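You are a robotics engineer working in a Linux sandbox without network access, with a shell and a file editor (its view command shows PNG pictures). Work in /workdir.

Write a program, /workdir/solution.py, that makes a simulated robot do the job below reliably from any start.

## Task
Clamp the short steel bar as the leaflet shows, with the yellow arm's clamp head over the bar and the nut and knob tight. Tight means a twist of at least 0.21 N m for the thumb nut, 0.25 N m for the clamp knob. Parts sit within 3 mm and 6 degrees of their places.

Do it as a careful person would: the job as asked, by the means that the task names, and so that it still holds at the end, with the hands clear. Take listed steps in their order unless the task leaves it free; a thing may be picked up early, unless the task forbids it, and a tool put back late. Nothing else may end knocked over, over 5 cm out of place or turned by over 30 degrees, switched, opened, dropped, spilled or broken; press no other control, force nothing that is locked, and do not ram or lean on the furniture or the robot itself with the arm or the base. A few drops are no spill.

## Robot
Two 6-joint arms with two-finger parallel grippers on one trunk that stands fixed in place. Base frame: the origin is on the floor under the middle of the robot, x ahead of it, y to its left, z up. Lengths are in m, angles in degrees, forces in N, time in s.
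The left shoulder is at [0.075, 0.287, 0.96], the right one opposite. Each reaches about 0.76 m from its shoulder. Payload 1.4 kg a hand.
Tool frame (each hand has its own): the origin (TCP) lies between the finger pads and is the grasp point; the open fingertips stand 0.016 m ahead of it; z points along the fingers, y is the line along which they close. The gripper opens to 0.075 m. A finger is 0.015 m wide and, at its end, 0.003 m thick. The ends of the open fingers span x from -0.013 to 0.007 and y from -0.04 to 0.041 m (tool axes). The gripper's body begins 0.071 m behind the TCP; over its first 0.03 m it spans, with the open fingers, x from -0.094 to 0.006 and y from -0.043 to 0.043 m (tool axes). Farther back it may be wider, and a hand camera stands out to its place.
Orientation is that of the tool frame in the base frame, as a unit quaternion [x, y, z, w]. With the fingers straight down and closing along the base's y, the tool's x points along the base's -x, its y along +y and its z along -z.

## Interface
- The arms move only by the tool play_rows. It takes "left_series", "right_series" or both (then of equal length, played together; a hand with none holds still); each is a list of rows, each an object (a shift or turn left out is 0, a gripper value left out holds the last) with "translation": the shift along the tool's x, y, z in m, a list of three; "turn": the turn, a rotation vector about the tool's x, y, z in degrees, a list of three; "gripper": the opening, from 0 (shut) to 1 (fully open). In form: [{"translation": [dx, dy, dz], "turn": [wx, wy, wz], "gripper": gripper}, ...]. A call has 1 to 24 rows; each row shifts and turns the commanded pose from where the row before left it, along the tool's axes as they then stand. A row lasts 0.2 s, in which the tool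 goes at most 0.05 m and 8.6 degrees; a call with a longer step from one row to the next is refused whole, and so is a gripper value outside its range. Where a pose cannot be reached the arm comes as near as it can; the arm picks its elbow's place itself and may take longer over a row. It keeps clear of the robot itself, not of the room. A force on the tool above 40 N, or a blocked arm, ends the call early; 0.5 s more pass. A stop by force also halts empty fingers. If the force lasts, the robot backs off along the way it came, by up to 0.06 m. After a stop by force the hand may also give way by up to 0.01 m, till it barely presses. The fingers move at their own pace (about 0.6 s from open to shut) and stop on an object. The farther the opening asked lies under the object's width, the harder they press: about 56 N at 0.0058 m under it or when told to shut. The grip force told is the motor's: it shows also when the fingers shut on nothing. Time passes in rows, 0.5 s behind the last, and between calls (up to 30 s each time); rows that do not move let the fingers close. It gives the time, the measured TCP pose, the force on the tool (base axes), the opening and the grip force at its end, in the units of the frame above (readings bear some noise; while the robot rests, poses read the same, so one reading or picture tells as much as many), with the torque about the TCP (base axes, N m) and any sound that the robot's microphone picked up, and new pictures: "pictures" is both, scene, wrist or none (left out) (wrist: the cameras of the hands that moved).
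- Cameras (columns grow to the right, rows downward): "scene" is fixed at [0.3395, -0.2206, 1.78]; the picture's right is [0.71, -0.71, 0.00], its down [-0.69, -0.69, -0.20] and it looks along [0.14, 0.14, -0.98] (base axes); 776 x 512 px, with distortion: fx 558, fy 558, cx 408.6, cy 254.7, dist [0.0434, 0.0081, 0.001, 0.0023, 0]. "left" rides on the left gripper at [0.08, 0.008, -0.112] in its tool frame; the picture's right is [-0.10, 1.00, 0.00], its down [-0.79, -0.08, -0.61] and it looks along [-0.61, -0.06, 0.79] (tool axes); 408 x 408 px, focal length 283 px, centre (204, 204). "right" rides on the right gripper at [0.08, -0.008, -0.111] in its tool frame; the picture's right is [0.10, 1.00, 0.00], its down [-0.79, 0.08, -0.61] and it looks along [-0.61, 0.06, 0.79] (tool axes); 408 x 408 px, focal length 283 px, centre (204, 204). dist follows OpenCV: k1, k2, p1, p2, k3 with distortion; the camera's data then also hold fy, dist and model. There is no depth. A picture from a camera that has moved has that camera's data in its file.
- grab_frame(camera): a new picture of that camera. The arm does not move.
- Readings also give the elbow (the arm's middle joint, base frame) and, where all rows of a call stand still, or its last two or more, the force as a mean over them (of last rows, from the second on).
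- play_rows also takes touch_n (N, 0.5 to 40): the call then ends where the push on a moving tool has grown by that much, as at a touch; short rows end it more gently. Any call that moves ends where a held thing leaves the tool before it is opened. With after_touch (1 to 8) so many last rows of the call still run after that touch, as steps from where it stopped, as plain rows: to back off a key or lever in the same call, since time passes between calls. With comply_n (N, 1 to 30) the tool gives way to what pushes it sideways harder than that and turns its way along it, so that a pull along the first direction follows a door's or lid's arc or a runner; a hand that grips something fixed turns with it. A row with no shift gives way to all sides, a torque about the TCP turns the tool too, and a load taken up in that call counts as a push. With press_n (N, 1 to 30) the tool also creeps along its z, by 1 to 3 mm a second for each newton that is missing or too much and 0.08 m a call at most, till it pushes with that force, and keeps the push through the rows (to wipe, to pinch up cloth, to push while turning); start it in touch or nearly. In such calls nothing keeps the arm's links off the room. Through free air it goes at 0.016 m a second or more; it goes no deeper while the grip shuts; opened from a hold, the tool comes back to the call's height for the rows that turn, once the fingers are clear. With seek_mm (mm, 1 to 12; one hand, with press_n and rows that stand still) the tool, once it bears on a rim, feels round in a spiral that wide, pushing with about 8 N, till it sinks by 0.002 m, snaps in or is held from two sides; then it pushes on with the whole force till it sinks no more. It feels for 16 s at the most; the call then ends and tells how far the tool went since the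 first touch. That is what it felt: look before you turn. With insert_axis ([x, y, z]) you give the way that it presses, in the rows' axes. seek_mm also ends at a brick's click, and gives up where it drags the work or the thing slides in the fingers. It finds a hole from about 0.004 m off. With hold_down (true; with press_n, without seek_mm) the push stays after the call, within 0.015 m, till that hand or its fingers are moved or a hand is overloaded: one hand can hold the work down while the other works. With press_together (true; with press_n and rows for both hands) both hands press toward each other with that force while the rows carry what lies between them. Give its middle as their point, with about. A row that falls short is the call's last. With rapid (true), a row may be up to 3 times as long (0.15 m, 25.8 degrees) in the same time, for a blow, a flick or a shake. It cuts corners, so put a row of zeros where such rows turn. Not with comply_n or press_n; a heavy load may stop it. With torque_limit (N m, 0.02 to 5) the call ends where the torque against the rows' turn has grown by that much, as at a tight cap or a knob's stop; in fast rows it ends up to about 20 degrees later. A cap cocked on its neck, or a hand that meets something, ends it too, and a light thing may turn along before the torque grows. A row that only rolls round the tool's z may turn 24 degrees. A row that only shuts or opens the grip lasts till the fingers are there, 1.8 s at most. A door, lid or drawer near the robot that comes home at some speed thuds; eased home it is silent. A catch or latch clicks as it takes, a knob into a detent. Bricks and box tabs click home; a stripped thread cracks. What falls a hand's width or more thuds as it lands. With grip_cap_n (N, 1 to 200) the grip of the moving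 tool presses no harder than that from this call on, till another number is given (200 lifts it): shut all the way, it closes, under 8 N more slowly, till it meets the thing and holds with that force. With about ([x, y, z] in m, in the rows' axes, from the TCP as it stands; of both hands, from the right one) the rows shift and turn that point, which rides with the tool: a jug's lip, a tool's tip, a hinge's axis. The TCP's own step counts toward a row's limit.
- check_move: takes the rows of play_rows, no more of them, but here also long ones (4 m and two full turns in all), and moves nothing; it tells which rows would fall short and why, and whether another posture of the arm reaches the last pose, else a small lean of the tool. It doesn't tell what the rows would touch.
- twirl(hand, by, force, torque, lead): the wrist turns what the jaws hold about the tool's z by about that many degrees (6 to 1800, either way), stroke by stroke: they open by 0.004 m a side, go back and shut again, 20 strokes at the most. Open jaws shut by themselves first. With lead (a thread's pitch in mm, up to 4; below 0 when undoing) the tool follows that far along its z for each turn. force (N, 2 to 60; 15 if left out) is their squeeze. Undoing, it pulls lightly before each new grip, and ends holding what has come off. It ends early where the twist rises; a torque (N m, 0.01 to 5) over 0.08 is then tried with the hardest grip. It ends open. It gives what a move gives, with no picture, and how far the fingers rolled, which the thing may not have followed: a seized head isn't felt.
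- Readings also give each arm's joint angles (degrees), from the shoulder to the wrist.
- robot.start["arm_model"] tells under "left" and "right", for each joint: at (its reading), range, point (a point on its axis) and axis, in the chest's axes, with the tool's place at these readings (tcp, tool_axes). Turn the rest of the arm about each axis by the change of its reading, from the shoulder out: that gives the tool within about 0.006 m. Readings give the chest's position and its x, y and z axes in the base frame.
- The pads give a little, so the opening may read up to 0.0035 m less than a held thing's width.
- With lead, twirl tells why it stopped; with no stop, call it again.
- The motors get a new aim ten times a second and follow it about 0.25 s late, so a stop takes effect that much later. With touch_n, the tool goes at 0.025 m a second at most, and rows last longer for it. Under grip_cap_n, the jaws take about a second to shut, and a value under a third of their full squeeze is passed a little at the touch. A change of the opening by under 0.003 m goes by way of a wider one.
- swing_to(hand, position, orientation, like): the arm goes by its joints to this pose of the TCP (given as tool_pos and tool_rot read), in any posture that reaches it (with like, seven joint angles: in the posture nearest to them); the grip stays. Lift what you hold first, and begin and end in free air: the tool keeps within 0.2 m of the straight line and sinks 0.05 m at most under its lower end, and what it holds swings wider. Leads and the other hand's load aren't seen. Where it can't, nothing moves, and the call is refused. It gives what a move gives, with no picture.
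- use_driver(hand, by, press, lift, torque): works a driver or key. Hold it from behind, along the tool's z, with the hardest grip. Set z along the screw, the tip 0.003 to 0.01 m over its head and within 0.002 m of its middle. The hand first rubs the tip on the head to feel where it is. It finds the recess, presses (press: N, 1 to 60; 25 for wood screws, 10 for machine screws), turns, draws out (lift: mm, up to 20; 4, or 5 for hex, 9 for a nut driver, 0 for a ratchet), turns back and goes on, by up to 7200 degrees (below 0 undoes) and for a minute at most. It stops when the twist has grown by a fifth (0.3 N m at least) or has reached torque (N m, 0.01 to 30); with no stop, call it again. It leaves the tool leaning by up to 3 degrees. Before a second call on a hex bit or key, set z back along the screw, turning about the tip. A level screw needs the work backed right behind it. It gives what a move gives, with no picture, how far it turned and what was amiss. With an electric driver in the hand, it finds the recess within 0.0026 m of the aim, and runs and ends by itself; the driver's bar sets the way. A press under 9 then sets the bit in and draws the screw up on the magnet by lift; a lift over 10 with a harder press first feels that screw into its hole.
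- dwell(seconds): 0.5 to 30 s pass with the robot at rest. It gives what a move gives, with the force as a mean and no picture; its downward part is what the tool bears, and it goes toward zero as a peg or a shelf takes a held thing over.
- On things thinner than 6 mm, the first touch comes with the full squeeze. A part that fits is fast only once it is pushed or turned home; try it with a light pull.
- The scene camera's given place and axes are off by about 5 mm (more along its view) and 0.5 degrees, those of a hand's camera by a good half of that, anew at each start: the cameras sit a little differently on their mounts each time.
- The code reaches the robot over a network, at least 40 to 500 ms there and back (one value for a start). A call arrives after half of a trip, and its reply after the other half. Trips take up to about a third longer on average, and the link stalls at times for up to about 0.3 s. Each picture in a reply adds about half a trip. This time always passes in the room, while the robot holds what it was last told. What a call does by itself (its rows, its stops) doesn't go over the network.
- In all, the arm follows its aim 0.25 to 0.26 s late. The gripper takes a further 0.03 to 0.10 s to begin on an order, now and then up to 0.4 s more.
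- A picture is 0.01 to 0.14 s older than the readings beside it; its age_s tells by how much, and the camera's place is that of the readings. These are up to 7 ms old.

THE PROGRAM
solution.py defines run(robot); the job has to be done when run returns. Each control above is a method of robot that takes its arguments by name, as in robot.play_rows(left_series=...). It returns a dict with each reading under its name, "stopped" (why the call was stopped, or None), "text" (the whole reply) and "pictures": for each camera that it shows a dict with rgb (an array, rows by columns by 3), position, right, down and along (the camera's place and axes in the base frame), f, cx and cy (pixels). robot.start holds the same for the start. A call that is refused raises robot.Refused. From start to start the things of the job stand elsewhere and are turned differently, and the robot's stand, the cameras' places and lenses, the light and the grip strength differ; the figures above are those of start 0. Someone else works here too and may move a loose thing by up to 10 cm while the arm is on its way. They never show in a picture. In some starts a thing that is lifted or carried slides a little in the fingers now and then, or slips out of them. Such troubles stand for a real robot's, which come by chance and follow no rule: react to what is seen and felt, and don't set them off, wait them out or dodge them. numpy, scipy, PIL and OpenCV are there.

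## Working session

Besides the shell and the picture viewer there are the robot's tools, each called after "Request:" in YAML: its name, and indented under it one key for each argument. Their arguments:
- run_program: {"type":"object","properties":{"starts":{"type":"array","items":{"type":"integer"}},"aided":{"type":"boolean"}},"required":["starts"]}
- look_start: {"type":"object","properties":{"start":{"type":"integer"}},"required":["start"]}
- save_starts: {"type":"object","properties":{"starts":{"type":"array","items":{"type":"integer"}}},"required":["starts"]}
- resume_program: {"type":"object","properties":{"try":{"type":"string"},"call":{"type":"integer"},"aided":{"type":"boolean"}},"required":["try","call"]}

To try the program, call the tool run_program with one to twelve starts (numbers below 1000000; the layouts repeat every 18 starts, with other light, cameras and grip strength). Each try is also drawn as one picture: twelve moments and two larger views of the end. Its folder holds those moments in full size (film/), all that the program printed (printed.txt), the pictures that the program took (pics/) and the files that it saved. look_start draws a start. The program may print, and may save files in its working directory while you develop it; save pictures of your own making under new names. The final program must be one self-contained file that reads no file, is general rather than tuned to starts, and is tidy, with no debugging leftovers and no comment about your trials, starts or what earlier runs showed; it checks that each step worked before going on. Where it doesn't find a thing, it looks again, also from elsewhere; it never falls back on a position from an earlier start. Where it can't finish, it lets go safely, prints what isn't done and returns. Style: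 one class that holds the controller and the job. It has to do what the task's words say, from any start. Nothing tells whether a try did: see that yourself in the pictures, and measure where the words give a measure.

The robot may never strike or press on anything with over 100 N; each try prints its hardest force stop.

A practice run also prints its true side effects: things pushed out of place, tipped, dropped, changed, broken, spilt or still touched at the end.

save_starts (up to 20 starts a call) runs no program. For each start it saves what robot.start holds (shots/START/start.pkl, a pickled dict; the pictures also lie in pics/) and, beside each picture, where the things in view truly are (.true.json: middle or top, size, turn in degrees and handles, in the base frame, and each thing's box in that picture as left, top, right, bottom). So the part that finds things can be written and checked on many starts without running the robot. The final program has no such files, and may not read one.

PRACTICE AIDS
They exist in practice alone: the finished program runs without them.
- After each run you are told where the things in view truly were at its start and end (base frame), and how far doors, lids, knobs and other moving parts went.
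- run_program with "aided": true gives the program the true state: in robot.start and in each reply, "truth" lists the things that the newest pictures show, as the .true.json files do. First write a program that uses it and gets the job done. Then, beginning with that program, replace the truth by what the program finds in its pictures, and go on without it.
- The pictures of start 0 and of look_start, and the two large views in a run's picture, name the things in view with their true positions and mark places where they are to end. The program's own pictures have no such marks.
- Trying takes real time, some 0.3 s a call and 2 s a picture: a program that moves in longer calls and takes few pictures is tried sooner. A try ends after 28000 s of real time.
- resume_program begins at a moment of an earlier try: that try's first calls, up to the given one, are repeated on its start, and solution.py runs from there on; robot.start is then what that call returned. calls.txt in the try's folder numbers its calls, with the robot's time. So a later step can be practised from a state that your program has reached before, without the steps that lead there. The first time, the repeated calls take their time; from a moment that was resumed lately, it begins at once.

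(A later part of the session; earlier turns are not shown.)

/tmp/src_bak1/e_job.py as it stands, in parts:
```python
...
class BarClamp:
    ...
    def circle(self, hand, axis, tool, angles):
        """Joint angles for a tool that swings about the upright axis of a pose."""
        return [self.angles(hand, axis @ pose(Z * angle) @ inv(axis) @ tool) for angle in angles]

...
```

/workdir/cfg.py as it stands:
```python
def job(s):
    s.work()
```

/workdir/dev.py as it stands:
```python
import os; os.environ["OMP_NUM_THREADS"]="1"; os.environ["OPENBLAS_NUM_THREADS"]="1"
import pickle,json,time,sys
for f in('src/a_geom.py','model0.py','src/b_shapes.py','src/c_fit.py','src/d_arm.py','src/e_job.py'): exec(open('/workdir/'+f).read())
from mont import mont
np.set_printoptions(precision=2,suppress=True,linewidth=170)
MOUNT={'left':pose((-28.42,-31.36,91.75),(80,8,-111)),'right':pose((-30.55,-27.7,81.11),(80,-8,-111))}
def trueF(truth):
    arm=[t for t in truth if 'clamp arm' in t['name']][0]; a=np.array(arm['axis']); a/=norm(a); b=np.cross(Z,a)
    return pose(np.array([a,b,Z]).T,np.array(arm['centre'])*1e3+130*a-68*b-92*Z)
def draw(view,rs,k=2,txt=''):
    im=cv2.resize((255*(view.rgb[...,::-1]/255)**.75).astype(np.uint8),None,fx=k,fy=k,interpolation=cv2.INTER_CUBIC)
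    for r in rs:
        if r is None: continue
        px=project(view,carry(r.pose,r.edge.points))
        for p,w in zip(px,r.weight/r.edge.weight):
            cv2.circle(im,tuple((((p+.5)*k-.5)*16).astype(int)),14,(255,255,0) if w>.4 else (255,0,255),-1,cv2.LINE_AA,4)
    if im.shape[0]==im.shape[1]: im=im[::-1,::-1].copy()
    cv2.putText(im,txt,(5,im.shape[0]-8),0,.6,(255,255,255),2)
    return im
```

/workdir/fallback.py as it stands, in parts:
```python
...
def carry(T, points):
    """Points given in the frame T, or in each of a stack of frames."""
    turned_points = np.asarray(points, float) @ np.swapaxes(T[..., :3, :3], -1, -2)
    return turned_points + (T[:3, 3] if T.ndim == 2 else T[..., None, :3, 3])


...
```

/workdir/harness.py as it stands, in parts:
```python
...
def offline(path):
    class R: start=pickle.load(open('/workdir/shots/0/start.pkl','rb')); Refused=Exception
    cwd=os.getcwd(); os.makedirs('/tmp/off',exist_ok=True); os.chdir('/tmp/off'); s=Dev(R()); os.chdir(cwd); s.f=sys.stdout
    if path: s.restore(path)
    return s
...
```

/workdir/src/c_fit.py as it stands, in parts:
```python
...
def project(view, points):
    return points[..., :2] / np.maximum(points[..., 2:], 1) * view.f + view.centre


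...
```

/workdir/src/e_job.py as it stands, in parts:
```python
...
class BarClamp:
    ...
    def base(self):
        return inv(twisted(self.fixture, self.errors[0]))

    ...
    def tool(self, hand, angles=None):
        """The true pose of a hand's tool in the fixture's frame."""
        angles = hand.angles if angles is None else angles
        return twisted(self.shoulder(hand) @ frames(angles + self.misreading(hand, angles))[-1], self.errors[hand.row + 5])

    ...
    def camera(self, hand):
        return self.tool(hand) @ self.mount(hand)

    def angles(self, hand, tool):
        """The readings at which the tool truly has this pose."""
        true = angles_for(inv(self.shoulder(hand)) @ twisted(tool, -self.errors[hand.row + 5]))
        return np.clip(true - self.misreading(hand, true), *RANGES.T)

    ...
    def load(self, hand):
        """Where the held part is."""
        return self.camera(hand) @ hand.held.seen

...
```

View /workdir/v/a.png

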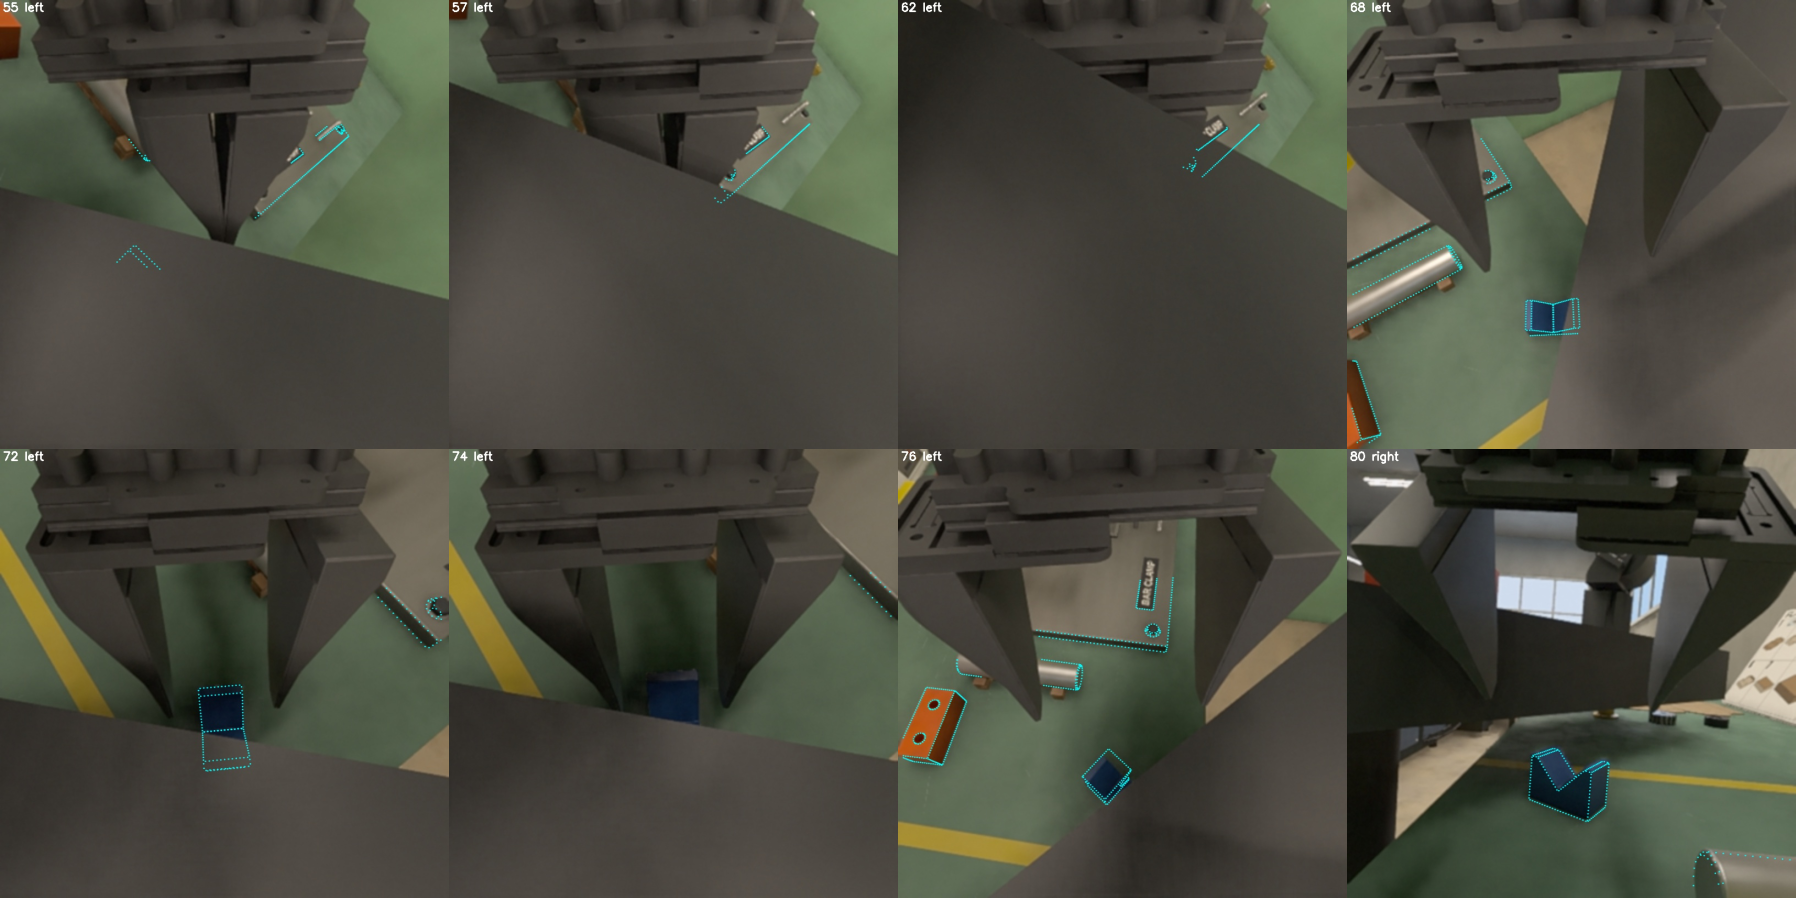

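```bash
cd /workdir && cat > t41.py <<'E'
from harness import *
import glob
ims=[]
for run,ns in (('045_start427',(55,57,62,68,72,74,76,80)),):
  for n in ns:
    f=glob.glob(f'runs/{run}/ck/v{n:04d}*.pkl')[0]; s=offline(f); h=[h for h in s.hands if h.view is not None][0]
    v=h.view; k=2
    im=cv2.resize((255*(v.rgb[...,::-1]/255)**.5).astype(np.uint8),None,fx=k,fy=k,interpolation=cv2.INTER_CUBIC)
    T=inv(s.camera(h))@s.base()
    print(n,h.name,'cam in base',(inv(s.base())@s.camera(h))[:3,3].round(0),'tool',(inv(s.base())@s.tool(h))[:3,3].round(0),h.angles.round(0))
    for x,z,c in ((155,859,(0,255,255)),(155,791,(255,0,255))):
        P=carry(T,np.c_[np.full(400,x),np.linspace(-419,419,400),np.full(400,z)]); P=P[P[:,2]>5]
        for p in project(v,P): cv2.circle(im,tuple((((p+.5)*k-.5)).astype(int).clip(-9999,9999)),2,c,-1)
    ims.append(im[::-1,::-1].copy())
im=np.vstack([np.hstack(ims[:4]),np.hstack(ims[4:])]); cv2.imwrite('v/a.png',cv2.resize(im,None,fx=.55,fy=.55,interpolation=cv2.INTER_AREA))
E
python3 t41.py; grep -n "would meet" runs/045_start429/out.txt | head -4 | cut -c1-400; D=runs/045_start429 W=200 ./o "<rake_plan" 70
```

```text
55 left cam in base [128. 167. 926.] tool [190.  98. 827.] [-29.   8. 132.  33.  34. -30.]
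57 left cam in base [128. 167. 898.] tool [189.  97. 799.] [-29.  15. 134.  25.  34. -30.]
62 left cam in base [128. 167. 882.] tool [189.  97. 783.] [-29.  19. 134.  20.  34. -30.]
68 left cam in base [ 162.  189. 1037.] tool [173. 131. 915.] [-60.   7. 102.  83.  -2.  14.]
72 left cam in base [160. 136. 941.] tool [197. 140. 810.] [-29.  22. 116.  60.  14. -41.]
74 left cam in base [161. 137. 913.] tool [198. 141. 782.] [-29.  27. 117.  53.  14. -41.]
76 left cam in base [ 152.  159. 1037.] tool [198. 122. 915.] [-47.  11.  98.  84.   3. -13.]
80 right cam in base [324.  -3. 834.] tool [224.  93. 828.] [ 56.  34.  89.  42. -49. -73.]
124:   #60 left hand out of reach, approached as far as the arm can: row 11 (row 11: the arm would meet the robot's body; short by 0.009 m and 0.0 degrees)
142:  #84 left hand out of reach, approached as far as the arm can: row 3 (row 3: the arm would meet the robot's body; short by 0.011 m and 0.0 degrees)
149:   #86 left hand out of reach, approached as far as the arm can: row 1 (row 1: the arm would meet the robot's body; short by 0.021 m and 0.0 degrees)
158:   #89 left hand out of reach, approached as far as the arm can: row 1 (row 1: the arm would meet the robot's body; short by 0.022 m and 0.0 degrees)
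runs/045_start429
  <rake_plan rake(left cost22.8 way[ 49.8 -41.8  -0. ] <-446.8 4.6 45.1 y-125 t32>) 5.4s
    travel @41 right <96.9 -416.2 288.9 y-161 t5> True
  travel @42 left <-446.8 4.6 90.1 y-125 t32> True
   sight_fixture False @42 0.0s
  track vee block False @42 0.1s
  settle True @43 [-1.3 -1.9  2.5]
  sight_fixture False @44 0.0s
  track vee block False @44 0.0s
  settle True @47 [-0.  -0.8  0.1]
  sight_fixture False @48 0.0s
  track vee block False @48 0.0s
  settle True @48 [ 0.3 -0.9  0.7]
 <rake None 6.4s
 >search vee block @51
  >look_at [-378.1  -56.3   -0. ] 300 skip=0 @51
   travel @52 left <-359.7 -54.8 174.2 y-154 t10> True
     fix fit(0.44 35) tool moved [1.6 1.2 0.5]
    spot vee block [-378.  -54.   15.] u0 ev18.0; [-378.  -54.   15.] u180 ev6.9; [-383.  -55.   22.] u90 ev5.2;
     = vee block <-377.6 -53.6 -0.5 y131 t0> up0 sh0.47 cov0.87 ev18 true [-376.8  -51.5   15. ] y130 t0 err [-0.8 -2.1 -0.3]
  <look_at left 1.5s
  >identify vee block @52
   >look_at [-377.6  -53.6   14.7] 200 scan=False bearing=31.58 @52
    travel @53 left <-346.8 -45.8 89.9 y-154 t10> True
    sight_fixture False @53 0.1s
   <look_at left 0.3s
   spot vee block [-379.  -54.   15.] u0 ev24.2; [-379.  -54.   15.] u180 ev11.4;
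   >look_at [-377.6  -53.6   14.7] 200 scan=False bearing=91.58 @53
    travel @54 left <-359.0 -27.8 89.9 y-114 t10> True
    sight_fixture False @54 0.1s
   <look_at left 0.3s
   spot vee block [-379.  -53.   15.] u0 ev25.7; [-380.  -54.   15.] u180 ev7.4;
   >look_at [-377.6  -53.6   14.7] 200 scan=False bearing=151.58 @54
      travel @55 left <-466.1 149.1 286.3 y-107 t8> True
    travel @57 right <-328.1 -60.7 79.5 y1 t50> True
    sight_fixture False @57 0.0s
   <look_at right 0.4s
   spot vee block [-384.  -53.   15.] u0 ev40.6; [-384.  -53.   15.] u180 ev15.2; [-393.  -54.   12.] u90 ev13.8;
   IDENT vee block <-384.2 -53.0 -0.5 y130 t0> up0 true [-376.8  -51.5   15. ] y130 t0 err [-7.5 -1.5 -0.3]
  <identify None 3.1s
 <search None 4.6s
 >plan vee block <0.0 -38.0 12.0 y0 t0> 0 22 @57
 <plan move(left lean-30 w45 cost9.6 to<-135.0 -75.0 11.5 y-0 t0> relay) 11.5s
 >pick vee block move(left lean-30 w45 cost9.6 to<-135.0 -75.0 11.5 y-0 t0> relay) @57
    travel @59 right <97.7 -417.6 289.6 y-161 t5> True
   #60 left hand out of reach, approached as far as the arm can: row 11 (row 11: the arm would meet the robot's body; short by 0.009 m and 0.0 degrees)
    #61 swing_to  <-383.1 -51.3 78.5 y-139 t30> F [ 0.2  0.4 -0.8] w66.9  
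  travel @61 left <-382.2 -51.2 70.2 y-140 t30> False
   sight_fixture False @62 0.0s
 <pick False 0.5s
 >search vee block @62
 >plan vee block <0.0 -38.0 12.0 y0 t0> 0 22 @62
 <plan move(left lean-40 w45 cost15.1 to<-135.0 -75.0 11.5 y0 t0> relay) 10.8s
 >pick vee block move(left lean-40 w45 cost15.1 to<-135.0 -75.0 11.5 y0 t0> relay) @62
  travel @63 left <-381.2 -50.4 69.6 y-140 t40> True
   sight_fixture False @63 0.0s
    = vee block <-378.8 -53.4 -0.5 y130 t0> up0 sh0.52 cov1.00 ev32 true [-376.8  -51.5   15. ] y130 t0 err [-2.  -1.9 -0.3]
  settle False @72 [-3.4 -1.3  2. ]
  sight_fixture False @73 0.0s
    = vee block <-378.5 -53.6 -0.5 y130 t0> up0 sh0.55 cov1.00 ev38 true [-376.8  -51.5   15. ] y130 t0 err [-1.7 -2.1 -0.3]
  settle False @82 [-8.2 -2.5 10.5]
  sight_fixture False @83 0.0s
    = vee block <-378.6 -53.1 -0.5 y130 t0> up0 sh0.60 cov1.00 ev45 true [-376.8  -51.5   15. ] y130 t0 err [-1.8 -1.6 -0.3]
  #84 left hand out of reach, approached as far as the arm can: row 3 (row 3: the arm would meet the robot's body; short by 0.011 m and 0.0 degrees)
   #85 swing_to  <-385.0 -53.0 52.1 y-139 t43> F [ 0.5 -0.2  0.6] w66.9  
 <pick False 1.5s
 >search vee block @85
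 >plan vee block <0.0 -38.0 12.0 y0 t0> 0 22 @85
 <plan move(left lean-25 w45 cost16.6 to<-135.0 -75.0 11.5 y-0 t0> relay) 9.8s
 >pick vee block move(left lean-25 w45 cost16.6 to<-135.0 -75.0 11.5 y-0 t0> relay) @85
   #86 left hand out of reach, approached as far as the arm can: row 1 (row 1: the arm would meet the robot's body; short by 0.021 m and 0.0 degrees)
```

View /workdir/v/a.png

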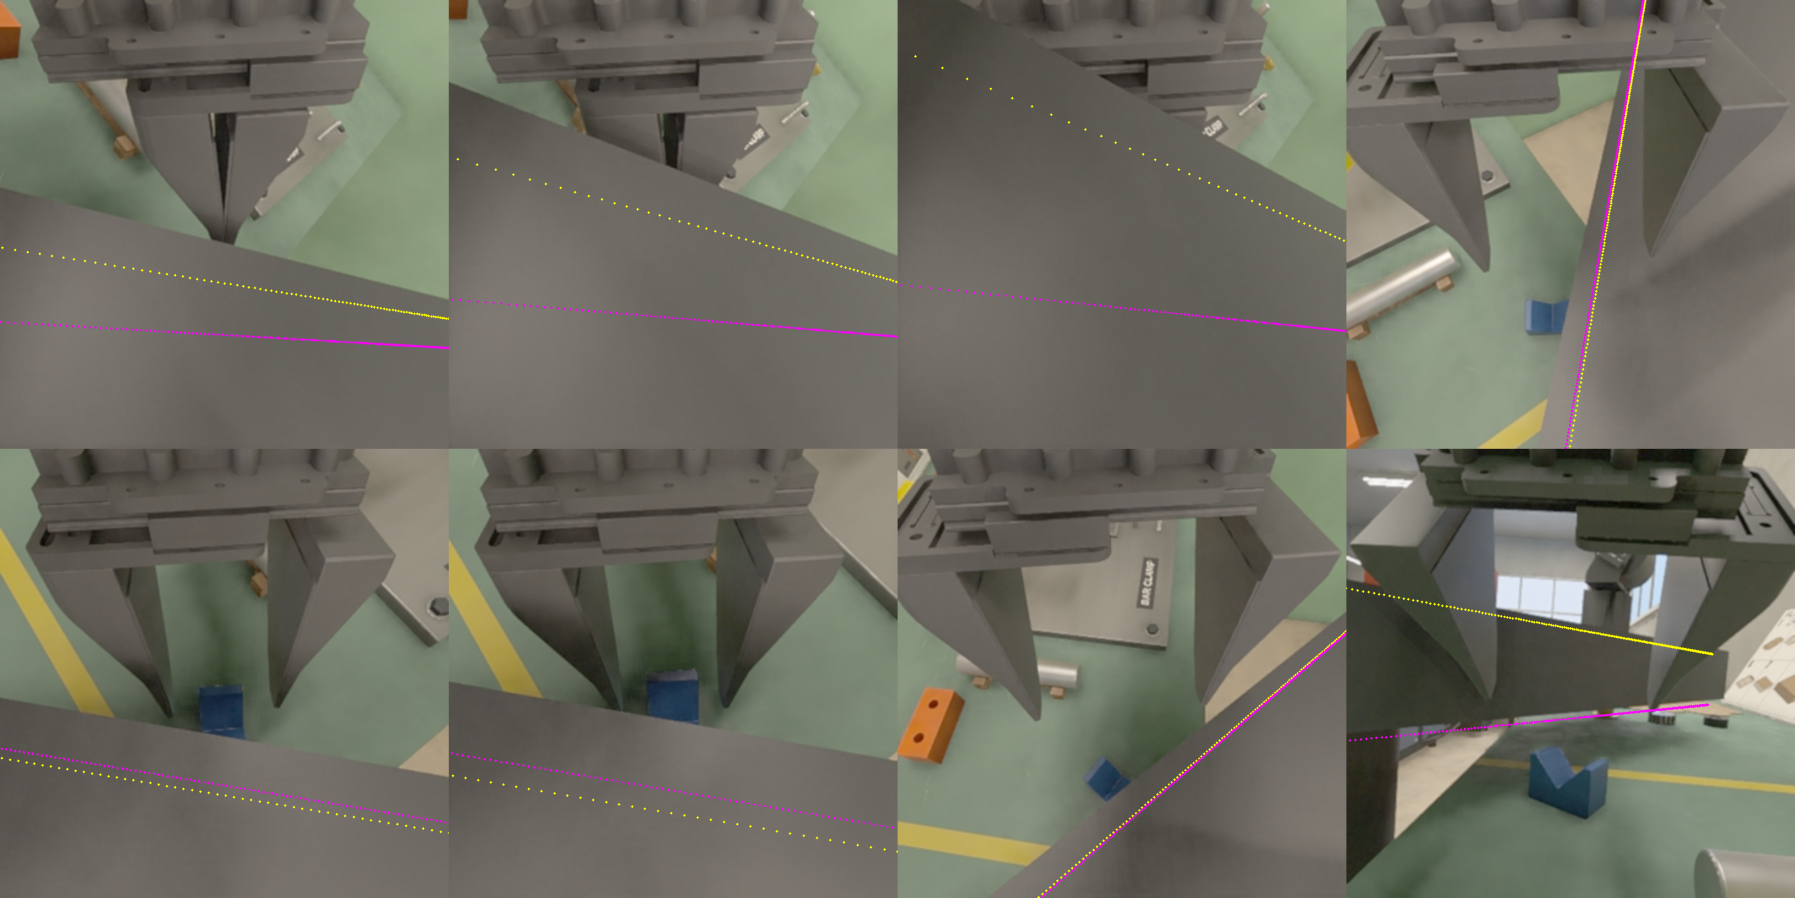

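```bash
cd /workdir && sed -i 's/((155,859,(0,255,255)),(155,791,(255,0,255)))/((170,860,(0,255,255)),(170,800,(255,0,255)))/; s/-419,419/-437,437/' t41.py && python3 t41.py >/dev/null; grep -ln "off_body\|TRUNK" t*.py; python3 - <<'E'
import pickle
s=pickle.load(open('/workdir/shots/0/start.pkl','rb'))
print(s.keys()); print(s['text'][:1500])
E
ls -la guard.pkl
```

```text
t13.py
t23.py
t29.py
t3.py
t30.py
dict_keys(['stopped', 'text', 'clock', 'left_tool_pos', 'left_tool_rot', 'left_wrist_force', 'left_moment', 'left_width', 'left_grip_force', 'left_joint angles', 'left_elbow', 'right_tool_pos', 'right_tool_rot', 'right_wrist_force', 'right_moment', 'right_width', 'right_grip_force', 'right_joint angles', 'right_elbow', 'chest position', 'chest axes', 'pictures', 'arm_model'])
clock: 0.0
left_tool_pos: [0.2575, 0.0886, 1.0024]
left_tool_rot: [0.002, 1.0, -0.004, 0.0]
left_wrist_force: [-0.8, -0.2, -0.7]
left_moment: [-0.02, 0.02, -0.01]
left_width: 0.0749
left_grip_force: 0.1
left_joint angles: [41.1, 10.6, 0.0, 87.9, 81.2, 89.6, 40.9]
left_elbow: [0.1141, 0.2569, 1.2187]
right_tool_pos: [0.2867, -0.169, 1.0022]
right_tool_rot: [-0.002, 1.0, 0.004, 0.0]
right_wrist_force: [-0.5, -0.7, 0.1]
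right_moment: [0.02, -0.05, -0.02]
right_width: 0.0752
right_grip_force: 0.1
right_joint angles: [25.6, 6.2, 0.0, 93.1, 80.5, 89.5, 25.4]
right_elbow: [0.1064, -0.278, 1.2196]
chest position: [0.0001, -0.0001, 0.9601]
chest axes: [[1.0, 0.0002, 0.0], [-0.0002, 1.0, 0.0], [0.0, 0.0, 1.0]]
-rw-r--r-- 1 agent agent 232397 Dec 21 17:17 guard.pkl
```

View /workdir/v/a.png

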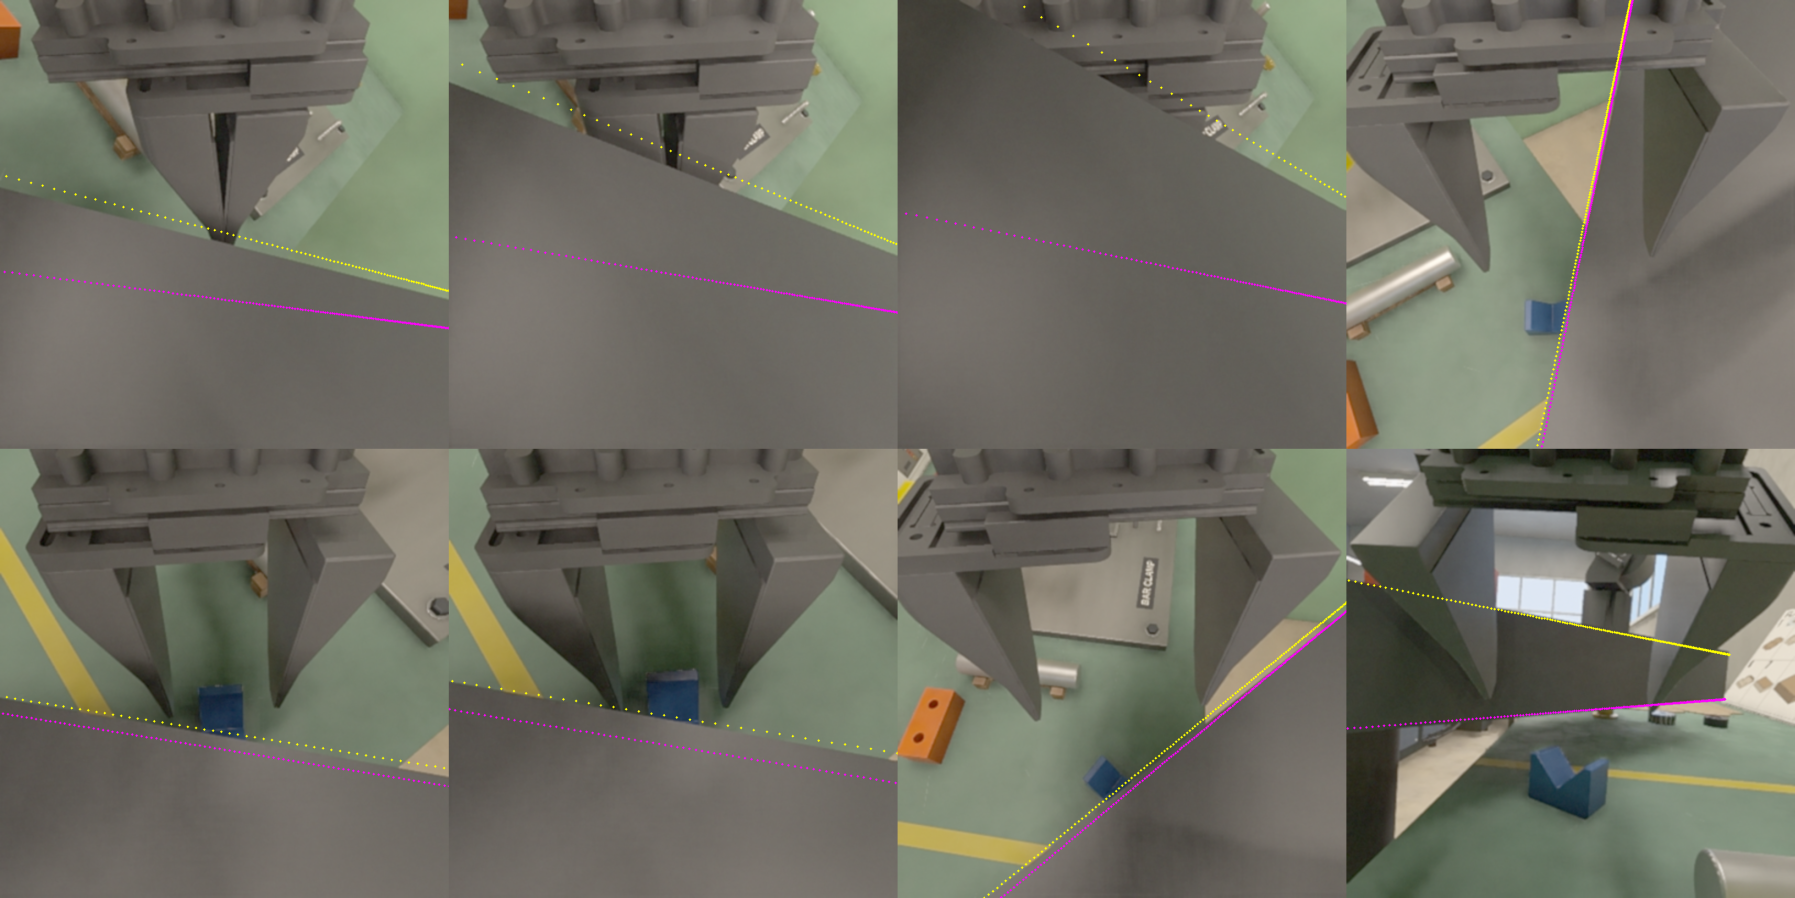

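```bash
cd /workdir && cat t23.py; echo ------; cat t29.py; echo -----; grep -l "guard" t*.py; python3 -c "
import pickle; d=pickle.load(open('/workdir/guard.pkl','rb')); print(type(d),len(d)); print(d[0] if isinstance(d,list) else d.keys())"; ls runs | cut -c1-3 | uniq -c | tr '\n' ' '
```

```text
from t11 import *
F=setup(s,13); p=s.part('clamp knob')
for q in s.parts[:6]: q.pose=None
own=(p.kind.solids,p.pose); middle=carry(p.pose,p.kind.middle); h=s.hands[1]
print(middle,[ (q.name,q.pose[:3,3]) for q in s.parts if q.pose is not None], [hh.parked for hh in s.hands])
spot=np.r_[(middle+Y*30)[:2],23]
for lean in(50,58,66,74):
  for roll in(-90,-45,0,45,90):
    t=(pose(Z*80,spot)@pose(Y*(180-lean))@pose(Z*roll)@shift(z=-15))[None]
    q=angles_for(inv(s.shoulder(h))@t)[0]; balls=hand_balls(0); pts=carry(t,balls[:,:3])
    g=room(pts,s.obstacles(h,own))[0]-balls[:,3]
    print(lean,roll,q.round(),'gap %.0f'%g.min(),balls[g.argmin()],pts[0,g.argmin()].round(),'own %.0f'%s.gaps(h,t,0,own)[0][0],'body %.0f'%off_body(h.shoulder@frames(q[None])[-1])[0])
------
from harness import *
import re,glob
for f in sorted(glob.glob('runs/0[23]*/replies.txt')):
    for blk in open(f).read().split('\n# '):
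        m=re.search(r'(left|right) hand out of reach.*',blk)
        if m and 'body' in m.group(0):
            h=m.group(1); g=lambda k:json.loads(re.search(h+'_'+k+r': (\[.*?\])',blk).group(1))
            T=pose(Rotation.from_quat(g('tool_rot')).as_matrix(),1000*np.array(g('tool_pos'))); balls=hand_balls(75); pts=carry(T,balls[:,:3]); d=room(pts,[(TRUNK,np.eye(4))])-balls[:,3]
            print(f[5:16],blk[:4],h[0],T[:3,3].round(),'z',T[:3,2].round(2),'x',T[:3,0].round(2),'gap %.0f'%d.min(),balls[d.argmin()].round(),pts[d.argmin()].round(),g('joint angles'),m.group(0)[-34:])
-----
t13.py
t3.py
<class 'tuple'> 2
      1 002       1 003       2 004       1 005       1 006       1 007       2 008       1 009       1 010       1 011       1 012       1 013       1 014       1 015       1 016       1 017       1 018       1 019       1 020       1 021       1 022       1 023       1 024       2 025       1 026       1 027       1 028       1 029       1 030       4 031       4 032       4 033       6 034       3 035       3 036       4 037       4 038       6 039       2 040      12 041      12 042       9 043      10 044      12 045 Traceback (most recent call last):
  File "<string>", line 2, in <module>
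    import pickle; d=pickle.load(open('/workdir/guard.pkl','rb')); print(type(d),len(d)); print(d[0] if isinstance(d,list) else d.keys())
                                                                                                                                ^^^^^^
AttributeError: 'tuple' object has no attribute 'keys'
```

```bash
cd /workdir && grep -A3 -E "^# (5[89]|6[0-3]|8[2-9]|11[89]|12[0-3]) " runs/045_start429/replies.txt | cut -c1-260 | head -120 | grep -v "^--" | head -70; D=runs/045_start429 W=200 ./o "#119 left" 40
```

```text
# 58 play_rows {"right_series": [{"turn": [1.4879671155546959, 1.225861734021989, 1.5689162578561293], "translation": [-0.008168679135233954, -0.0018134250786612824, -0.023798086190911078]}, {"turn": [2.716035052238637, 2.6681143127202014, 6.791611049874493], 
 clock: 139.8
left_tool_pos: [0.2682, 0.3962, 1.0233]
left_tool_rot: [-0.217, 0.975, 0.012, 0.056]
# 59 play_rows {"right_series": [{"turn": [1.044968554723907, 0.2005660635006636, 2.5818627634184366], "translation": [0.0032545776345871786, -0.007103559386602883, -0.0095735855998547]}], "pictures": "none"} 
 clock: 140.7
left_tool_pos: [0.2682, 0.3963, 1.0233]
left_tool_rot: [-0.217, 0.975, 0.012, 0.056]
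# 60 play_rows {"left_series": [{"turn": [1.1383965709705897, 0.13164640779444353, 0.6337053083951145], "translation": [0.005725248637693198, -0.011095477822238936, 0.018917477829576437], "gripper": 0.8933333333333333}, {"turn": [0.8882203625142097, 3.34349526
 clock: 143.7
left_tool_pos: [0.1847, 0.2005, 0.8193]
left_tool_rot: [0.059, 0.961, 0.002, -0.268]
# 61 swing_to {"hand": "left", "position": [0.18540547377452662, 0.20072388693849222, 0.8196064160074912], "orientation": [0.05857476821023713, 0.9615654564559811, 0.002858138975524212, -0.26824000544533705]} 
 clock: 144.6
left_tool_pos: [0.1851, 0.201, 0.8194]
left_tool_rot: [0.058, 0.962, 0.002, -0.268]
# 63 play_rows {"left_series": [{"turn": [0.4074714982123212, -0.3156718233269107, 0.264627701020587], "translation": [0.00729302873276714, -0.0013737760241766068, -0.01989590420175341], "gripper": 0.8933333333333333}, {"turn": [0.39783984557511687, 2.85604315
 clock: 157.7
left_tool_pos: [0.1895, 0.2006, 0.811]
left_tool_rot: [0.06, 0.936, 0.001, -0.347]
# 82 play_rows {"left_series": [{"turn": [-0.0631141626908131, 0.808328617057659, -0.04814041462534224], "translation": [0.003335224689146628, 0.0009887533277127716, 0.0019026084564593689]}, {"turn": [-0.06284226749654162, -1.5199413686134498, 0.23118793014790
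 clock: 181.6
left_tool_pos: [0.1836, 0.1998, 0.7778]
left_tool_rot: [0.055, 0.925, 0.008, -0.376]
# 84 play_rows {"left_series": [{"turn": [-1.0878656762431802, 4.584424094536146, -0.0018608739189132266], "translation": [0.02793847804510253, 0.006289324256135217, -0.013360425994869907]}, {"turn": [-0.051144764371655584, 0.2542914156767918, -0.0558066812363
 clock: 183.6
left_tool_pos: [0.1831, 0.2014, 0.7949]
left_tool_rot: [0.055, 0.925, 0.008, -0.376]
# 85 swing_to {"hand": "left", "position": [0.18309999999999993, 0.20140000000000002, 0.7949], "orientation": [0.054997525167050004, 0.9249583778094768, 0.007999640024298212, -0.37598308114201434]} 
 clock: 184.5
left_tool_pos: [0.183, 0.2012, 0.7947]
left_tool_rot: [0.056, 0.925, 0.009, -0.376]
# 86 play_rows {"left_series": [{"turn": [-0.18813487404668827, 0.19325459977033543, 0.02297115742922456], "translation": [0.018080101285502907, -0.00015755205097225657, -0.015662953571561142], "gripper": 0.8933333333333333}, {"turn": [-0.6492641500704306, -2.
 clock: 195.2
left_tool_pos: [0.1828, 0.2013, 0.7952]
left_tool_rot: [0.056, 0.925, 0.009, -0.376]
# 87 swing_to {"hand": "left", "position": [0.1837761550374699, 0.20153675200586363, 0.7958152765270233], "orientation": [0.05549738247172472, 0.9246646445912077, 0.009083184632327495, -0.376606998525967]} 
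 clock: 196.1
left_tool_pos: [0.1828, 0.2014, 0.7951]
left_tool_rot: [0.055, 0.925, 0.008, -0.376]
# 89 play_rows {"left_series": [{"turn": [-0.006157414285062707, 0.15560699001156078, -0.06674921565689647], "translation": [0.01784403759061908, 0.00012618705728380063, -0.015906164724612194], "gripper": 0.8933333333333333}, {"turn": [-0.6664193088569494, -2.
 clock: 206.5
left_tool_pos: [0.1828, 0.2017, 0.7958]
left_tool_rot: [0.056, 0.924, 0.009, -0.378]
# 119 play_rows {"left_series": [{"turn": [0.006112312048443611, -0.04827884266029457, 0.011642285482464166], "translation": [0.015611307671554726, -0.00018614246339328133, -0.014682849715243244], "gripper": 0.8933333333333333}, {"turn": [-0.5087164902881541, 
 clock: 339.2
left_tool_pos: [0.1822, 0.2027, 0.8077]
left_tool_rot: [0.052, 0.92, 0.011, -0.387]
# 120 play_rows {"left_series": [{"turn": [0.021370873923569445, -0.12702323933427898, 0.03025160913927111], "translation": [0.017169460585735947, -0.0003004175861046434, -0.01656326357414615], "gripper": 0.8933333333333333}, {"turn": [-1.245706035038584, -3.4
 clock: 354.1
left_tool_pos: [0.183, 0.2026, 0.8095]
left_tool_rot: [0.052, 0.921, 0.011, -0.385]
# 121 swing_to {"hand": "left", "position": [0.18390199539972144, 0.2029059505229248, 0.8101853197523377], "orientation": [0.05157737515242082, 0.9212099200018697, 0.010933773310197197, -0.3854769905762683]} 
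 clock: 355.2
left_tool_pos: [0.183, 0.2027, 0.8094]
left_tool_rot: [0.052, 0.921, 0.011, -0.385]
# 123 play_rows {"left_series": [{"turn": [0.04846400031632013, -0.19160826481798748, 0.026572612372680236], "translation": [0.015478884019654658, -0.0003039369624235775, -0.01555926496494525], "gripper": 0.8933333333333333}, {"turn": [-0.40513109566255, -2.85
 clock: 370.3
left_tool_pos: [0.1889, 0.1969, 0.8111]
left_tool_rot: [0.06, 0.948, 0.003, -0.311]
runs/045_start429
   #119 left hand out of reach, approached as far as the arm can: row 1 (row 1: the arm would meet the robot's body; short by 0.015 m and 0.0 degrees)
    REFUSED swing_to it found no way there; nothing moved
  travel @119 left <-376.1 -50.9 69.9 y-140 t35> False
   sight_fixture False @119 0.0s
 <pick False 0.4s
 >search vee block @119
 >plan vee block <0.0 -38.0 12.0 y0 t0> 0 22 @119
 <plan move(left lean-5 w45 cost60.4 to<-135.0 -75.0 11.5 y-0 t0> relay) 13.5s
 >pick vee block move(left lean-5 w45 cost60.4 to<-135.0 -75.0 11.5 y-0 t0> relay) @119
   #120 left hand out of reach, approached as far as the arm can: row 1 (row 1: the arm would meet the robot's body; short by 0.022 m and 0.0 degrees)
    #121 swing_to  <-386.4 -52.1 67.2 y-138 t45> F [-0.3 -0.9 -0.8] w66.9  
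  travel @121 left <-379.2 -53.6 70.6 y-140 t5> False
   sight_fixture False @122 0.0s
 <pick False 0.5s
 >search vee block @122
 >plan vee block <0.0 -38.0 12.0 y0 t0> 0 22 @122
 <plan move(left lean-35 w45 cost64.0 to<-135.0 -75.0 11.5 y-0 t0> relay) 12.7s
 >pick vee block move(left lean-35 w45 cost64.0 to<-135.0 -75.0 11.5 y-0 t0> relay) @122
  travel @123 left <-376.1 -50.9 69.9 y-140 t35> True
   sight_fixture False @123 0.0s
    = vee block <-379.4 -54.0 -0.5 y130 t0> up0 sh0.49 cov1.00 ev28 true [-376.8  -51.5   15. ] y130 t0 err [-2.6 -2.5 -0.3]
  settle True @125 [0.8 0.4 1. ]
  sight_fixture False @126 0.0s
    = vee block <-379.3 -53.7 -0.5 y130 t0> up0 sh0.55 cov0.99 ev38 true [-376.8  -51.5   15. ] y130 t0 err [-2.5 -2.2 -0.3]
  settle False @135 [-5.1 -2.2  4.3]
  sight_fixture False @136 0.0s
    = vee block <-378.2 -53.4 -0.5 y130 t0> up0 sh0.47 cov1.00 ev28 true [-376.8  -51.5   15. ] y130 t0 err [-1.5 -1.9 -0.3]
  settle False @140 [-5.7 -1.6  4.9]
  #141 play_rows {'grip_cap_n': 200} <-377.7 -52.0 27.3 y-139 t36> F [-0.6  0.6  0.3] w45.2  
  >lift left @141
    load <-379.9 -52.7 41.5 y131 t1> inhand [-0.1 -0.3  0.5  0.3 -2.3 -2.5] w45.2 true [-377.5  -50.8   56. ] y131 t0 err [-2.2 -2.   0.7]
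  <lift True 0.2s
 <pick True 1.7s
 >set_down left <-135.0 -75.0 11.5 y-0 t0> @142
  travel @144 left <-135.2 -76.1 61.4 y89 t35> True
   fix fit(0.70 145) tool moved [0.1 2.6 1.3]
   load <-135.3 -73.0 32.6 y1 t1> inhand [-0.5  1.   0.3 -1.5 -2.4 -2.7] w45.2 true [-132.8  -72.    46. ] y1 t1 err [-2.1 -0.8  1.8]
  >poise left <-135.0 -75.0 15.5 y-0 t0> 1 @144
   settle True @146 [-0.  -1.4 -1.8]
    fix fit(0.76 107) tool moved [-0.5  0.6 -0.2]
```

```bash
cd /workdir && cat t13.py; echo; sed -n 1,60p t3.py; sed -i "s#runs/0\[23\]\*#runs/0[234]*#" t29.py; python3 t29.py | cut -c1-220
```

```text
from dev import *
from scipy.optimize import minimize
import re
d=pickle.load(open('runs/030_start13/guard2.pkl','rb'))
g=[np.array(x) for x in pickle.load(open('guard.pkl','rb'))]
T=np.array([x[0] for x in d]); ok=np.array(['every' in x[2] for x in d]); y=2*ok-1.
def bx(P,lo,hi):
    q=np.maximum(np.array(lo)-P,P-np.array(hi)); return norm(np.maximum(q,0),axis=-1)+np.minimum(q.max(-1),0)
for op in(60,68,75):
  B=hand_balls(op); P=[carry(t,B[:,:3]) for t in(T,*g)]
  for p in P: p[...,1]=abs(p[...,1])
  def f(p,P): return (np.minimum(bx(P,(-300,-400,p[2]),(p[0],p[4],p[1])),bx(P,(-300,p[5],p[2]),(p[6],p[7],p[8])))-B[:,3]).min(1)-p[3]
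  p0=np.array([147,855,788,6.,370,250,110,340,1000])
  def L(p): return np.logaddexp(0,-y*f(p,P[0])/1.5).sum()+np.log1p((f(p,P[1])/3)**2).sum()+np.minimum(np.logaddexp(0,-f(p,P[2])/1.5),4).sum()
  r=minimize(L,p0,method='Powell',options=dict(xtol=.1,ftol=1e-3)); v=f(r.x,P[0]); print(op,r.x.round(1),(np.sign(v)!=y).sum(),round(r.fun),np.percentile(f(r.x,P[1]),[2,10,50,90,98]),np.percentile(f(r.x,P[2]),[0,1,3]),np.sort(v[~ok])[-6:])
print(np.percentile(off_body(g[0]),[2,10,50,90,98]))
bad=np.argsort(-np.where(ok,-99,v))[:5]
for i in bad: print(T[i,:3,3],angles_for(inv(shift(75,287,960))@T[i]).round(),d[i][2][30:130])

from dev import *
B,Fr=pickle.load(open('guard.pkl','rb'))
print(np.percentile(off_body(B),[0,5,25,50,75,90,95,98,100]),np.percentile(off_body(Fr),[0,1,2,5]))
q=np.array([10,20,70,60,5,30.]); print(angles_for(frames(q)[-1]),angles_for(frames(np.array([q,q+5]))[-1]))
033_start2/ 6 pl l [200.  96. 818.] z [-0.3  -0.17 -0.94] x [-0.78 -0.53  0.34] gap 14 [ 4. 39. 15.  2.] [171. 124. 806.] [34.1, 18.7, 0.0, 130.0, 40.5, 72.0, 66.5] ; short by 0.01 m and 0.0 degrees)
034_start2/ 6 pl l [201.  95. 821.] z [-0.3  -0.18 -0.94] x [-0.78 -0.53  0.35] gap 14 [ 4. 39. 15.  2.] [171. 123. 809.] [34.1, 18.2, 0.0, 129.9, 40.9, 71.7, 66.7]  short by 0.013 m and 0.0 degrees)
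038_start11 100  l [202. 199. 874.] z [-0.35 -0.56 -0.75] x [-0.25 -0.72  0.65] gap 7 [-4. 39. 15.  2.] [162. 210. 864.] [-6.5, 11.8, 0.0, 138.6, 58.2, 58.9, 53.3]  short by 0.041 m and 0.0 degrees)
038_start11 116  r [190. 192. 876.] z [-0.25  0.13 -0.96] x [-0.87  0.4   0.28] gap 10 [  4. -39.  15.   2.] [166. 160. 863.] [65.1, 59.0, 0.0, 44.4, 75.9, 73.5, 89.8]  short by 0.041 m and 0.0 degrees)
038_start11 119  r [190. 192. 874.] z [-0.25  0.13 -0.96] x [-0.87  0.4   0.28] gap 9 [  4. -39.  15.   2.] [166. 161. 860.] [65.1, 59.0, 0.0, 44.9, 75.3, 73.5, 89.7]  short by 0.004 m and 0.0 degrees)
038_start11 121  r [189. 192. 874.] z [-0.25  0.13 -0.96] x [-0.87  0.39  0.28] gap 9 [  4. -39.  15.   2.] [166. 161. 860.] [65.2, 59.0, 0.0, 44.9, 75.3, 73.5, 89.8]  short by 0.034 m and 1.0 degrees)
038_start11 131  l [200. 200. 874.] z [-0.35 -0.56 -0.75] x [-0.25 -0.72  0.65] gap 6 [-4. 39. 15.  2.] [161. 211. 864.] [-6.8, 11.9, 0.0, 138.7, 58.4, 59.0, 52.8]  short by 0.039 m and 0.0 degrees)
038_start11 144  r [196. 184. 875.] z [-0.46  0.23 -0.86] x [-0.78  0.36  0.52] gap 13 [  4. -39.  15.   2.] [170. 154. 864.] [60.1, 60.0, 0.0, 49.0, 73.3, 59.1, 84.2]  short by 0.038 m and 0.0 degrees)
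038_start11 149  r [188. 192. 881.] z [-0.25  0.14 -0.96] x [-0.87  0.39  0.29] gap 11 [  4. -39.  15.   2.] [165. 160. 867.] [65.2, 58.0, 0.0, 45.4, 75.5, 73.4, 89.9]  short by 0.004 m and 0.0 degrees)
038_start11 152  r [188. 191. 875.] z [-0.25  0.13 -0.96] x [-0.87  0.4   0.28] gap 8 [  4. -39.  15.   2.] [164. 160. 861.] [65.2, 58.0, 0.0, 46.7, 74.4, 73.4, 89.9]  short by 0.004 m and 0.0 degrees)
038_start11 154  r [187. 191. 873.] z [-0.25  0.13 -0.96] x [-0.87  0.4   0.29] gap 7 [  4. -39.  15.   2.] [164. 159. 860.] [65.3, 58.0, 0.0, 47.1, 74.1, 73.4, 90.0]  short by 0.033 m and 1.0 degrees)
042_start30 87 p l [195. 142. 816.] z [-0.41 -0.17 -0.9 ] x [-0.82 -0.35  0.45] gap 14 [ 4. 39. 15.  2.] [171. 174. 804.] [25.5, 22.8, 0.0, 129.2, 46.6, 70.8, 45.1]  short by 0.006 m and 0.0 degrees)
043_start30 35 p l [200.  96. 816.] z [-0.3  -0.17 -0.94] x [-0.78 -0.52  0.34] gap 14 [ 4. 39. 15.  2.] [171. 124. 804.] [34.2, 19.0, 0.0, 130.2, 40.0, 71.9, 66.3]  short by 0.007 m and 0.0 degrees)
044_start31 94 p l [193. 144. 827.] z [-0.34 -0.14 -0.93] x [-0.86 -0.36  0.36] gap 13 [ 4. 39. 15.  2.] [170. 177. 814.] [27.4, 16.0, 0.0, 132.0, 46.1, 74.1, 48.0]  short by 0.014 m and 1.0 degrees)
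045_start42 60 p l [185. 200. 819.] z [-0.52  0.04 -0.86] x [-0.85  0.11  0.52] gap 12 [  4. -39.  15.   2.] [169. 163. 810.] [24.0, 27.7, 0.0, 125.1, 56.7, 79.8, 14.3]  short by 0.009 m and 0.0 degrees)
045_start42 84 p l [183. 201. 795.] z [-0.69  0.06 -0.72] x [-0.71  0.1   0.7 ] gap 9 [  4. -39.  15.   2.] [166. 164. 788.] [22.6, 44.3, 0.0, 116.2, 62.2, 77.6, 10.9]  short by 0.011 m and 0.0 degrees)
045_start42 86 p l [183. 201. 795.] z [-0.69  0.06 -0.72] x [-0.71  0.1   0.7 ] gap 9 [  4. -39.  15.   2.] [165. 164. 788.] [22.7, 44.3, 0.0, 116.2, 62.3, 77.6, 10.9]  short by 0.021 m and 0.0 degrees)
045_start42 89 p l [183. 202. 796.] z [-0.7   0.06 -0.71] x [-0.71  0.1   0.7 ] gap 8 [  4. -39.  15.   2.] [165. 164. 789.] [22.6, 44.3, 0.0, 116.2, 62.5, 77.6, 10.9]  short by 0.022 m and 0.0 degrees)
045_start42 92 p l [183. 202. 796.] z [-0.7   0.06 -0.71] x [-0.71  0.09  0.7 ] gap 9 [  4. -39.  15.   2.] [165. 164. 789.] [22.5, 44.3, 0.0, 116.1, 62.6, 77.6, 10.9] ; short by 0.02 m and 0.0 degrees)
045_start42 95 p l [183. 202. 797.] z [-0.7   0.06 -0.71] x [-0.71  0.09  0.7 ] gap 8 [  4. -39.  15.   2.] [165. 164. 790.] [22.5, 44.3, 0.0, 116.1, 62.8, 77.6, 10.9] ; short by 0.02 m and 0.0 degrees)
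045_start42 98 p l [183. 202. 797.] z [-0.7   0.06 -0.71] x [-0.71  0.09  0.7 ] gap 9 [  4. -39.  15.   2.] [166. 164. 790.] [22.5, 44.3, 0.0, 116.0, 62.9, 77.6, 10.8]  short by 0.021 m and 0.0 degrees)
045_start42 101  l [183. 202. 797.] z [-0.7   0.06 -0.71] x [-0.71  0.09  0.7 ] gap 9 [  4. -39.  15.   2.] [166. 164. 790.] [22.5, 44.3, 0.0, 116.0, 63.0, 77.6, 10.8]  short by 0.021 m and 0.0 degrees)
045_start42 104  l [183. 202. 798.] z [-0.7   0.06 -0.71] x [-0.7   0.09  0.7 ] gap 8 [  4. -39.  15.   2.] [165. 164. 791.] [22.4, 44.2, 0.0, 116.0, 63.1, 77.6, 10.8] ; short by 0.02 m and 0.0 degrees)
045_start42 107  l [183. 202. 798.] z [-0.7   0.06 -0.71] x [-0.7   0.09  0.7 ] gap 8 [  4. -39.  15.   2.] [165. 164. 791.] [22.4, 44.3, 0.0, 115.9, 63.2, 77.6, 10.8]  short by 0.021 m and 0.0 degrees)
045_start42 110  l [183. 202. 798.] z [-0.7   0.06 -0.71] x [-0.7   0.09  0.7 ] gap 9 [  4. -39.  15.   2.] [166. 165. 792.] [22.3, 44.2, 0.0, 115.9, 63.4, 77.7, 10.8]  short by 0.021 m and 0.0 degrees)
045_start42 113  l [183. 202. 804.] z [-0.71  0.06 -0.7 ] x [-0.7   0.09  0.71] gap 8 [  4. -39.  15.   2.] [165. 165. 797.] [22.3, 43.5, 0.0, 115.9, 64.5, 77.6, 10.8]  short by 0.013 m and 0.0 degrees)
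045_start42 116  l [183. 202. 804.] z [-0.71  0.06 -0.7 ] x [-0.7   0.09  0.71] gap 9 [  4. -39.  15.   2.] [166. 165. 797.] [22.3, 43.5, 0.0, 115.8, 64.5, 77.7, 10.8]  short by 0.024 m and 0.0 degrees)
045_start42 119  l [182. 203. 808.] z [-0.71  0.06 -0.7 ] x [-0.69  0.09  0.71] gap 8 [  4. -39.  15.   2.] [165. 165. 801.] [22.3, 43.2, 0.0, 115.8, 65.3, 77.7, 10.8]  short by 0.015 m and 0.0 degrees)
045_start42 120  l [183. 203. 810.] z [-0.71  0.06 -0.7 ] x [-0.7   0.09  0.71] gap 9 [  4. -39.  15.   2.] [166. 165. 803.] [22.3, 42.7, 0.0, 115.8, 65.6, 77.7, 10.8]  short by 0.022 m and 0.0 degrees)
```

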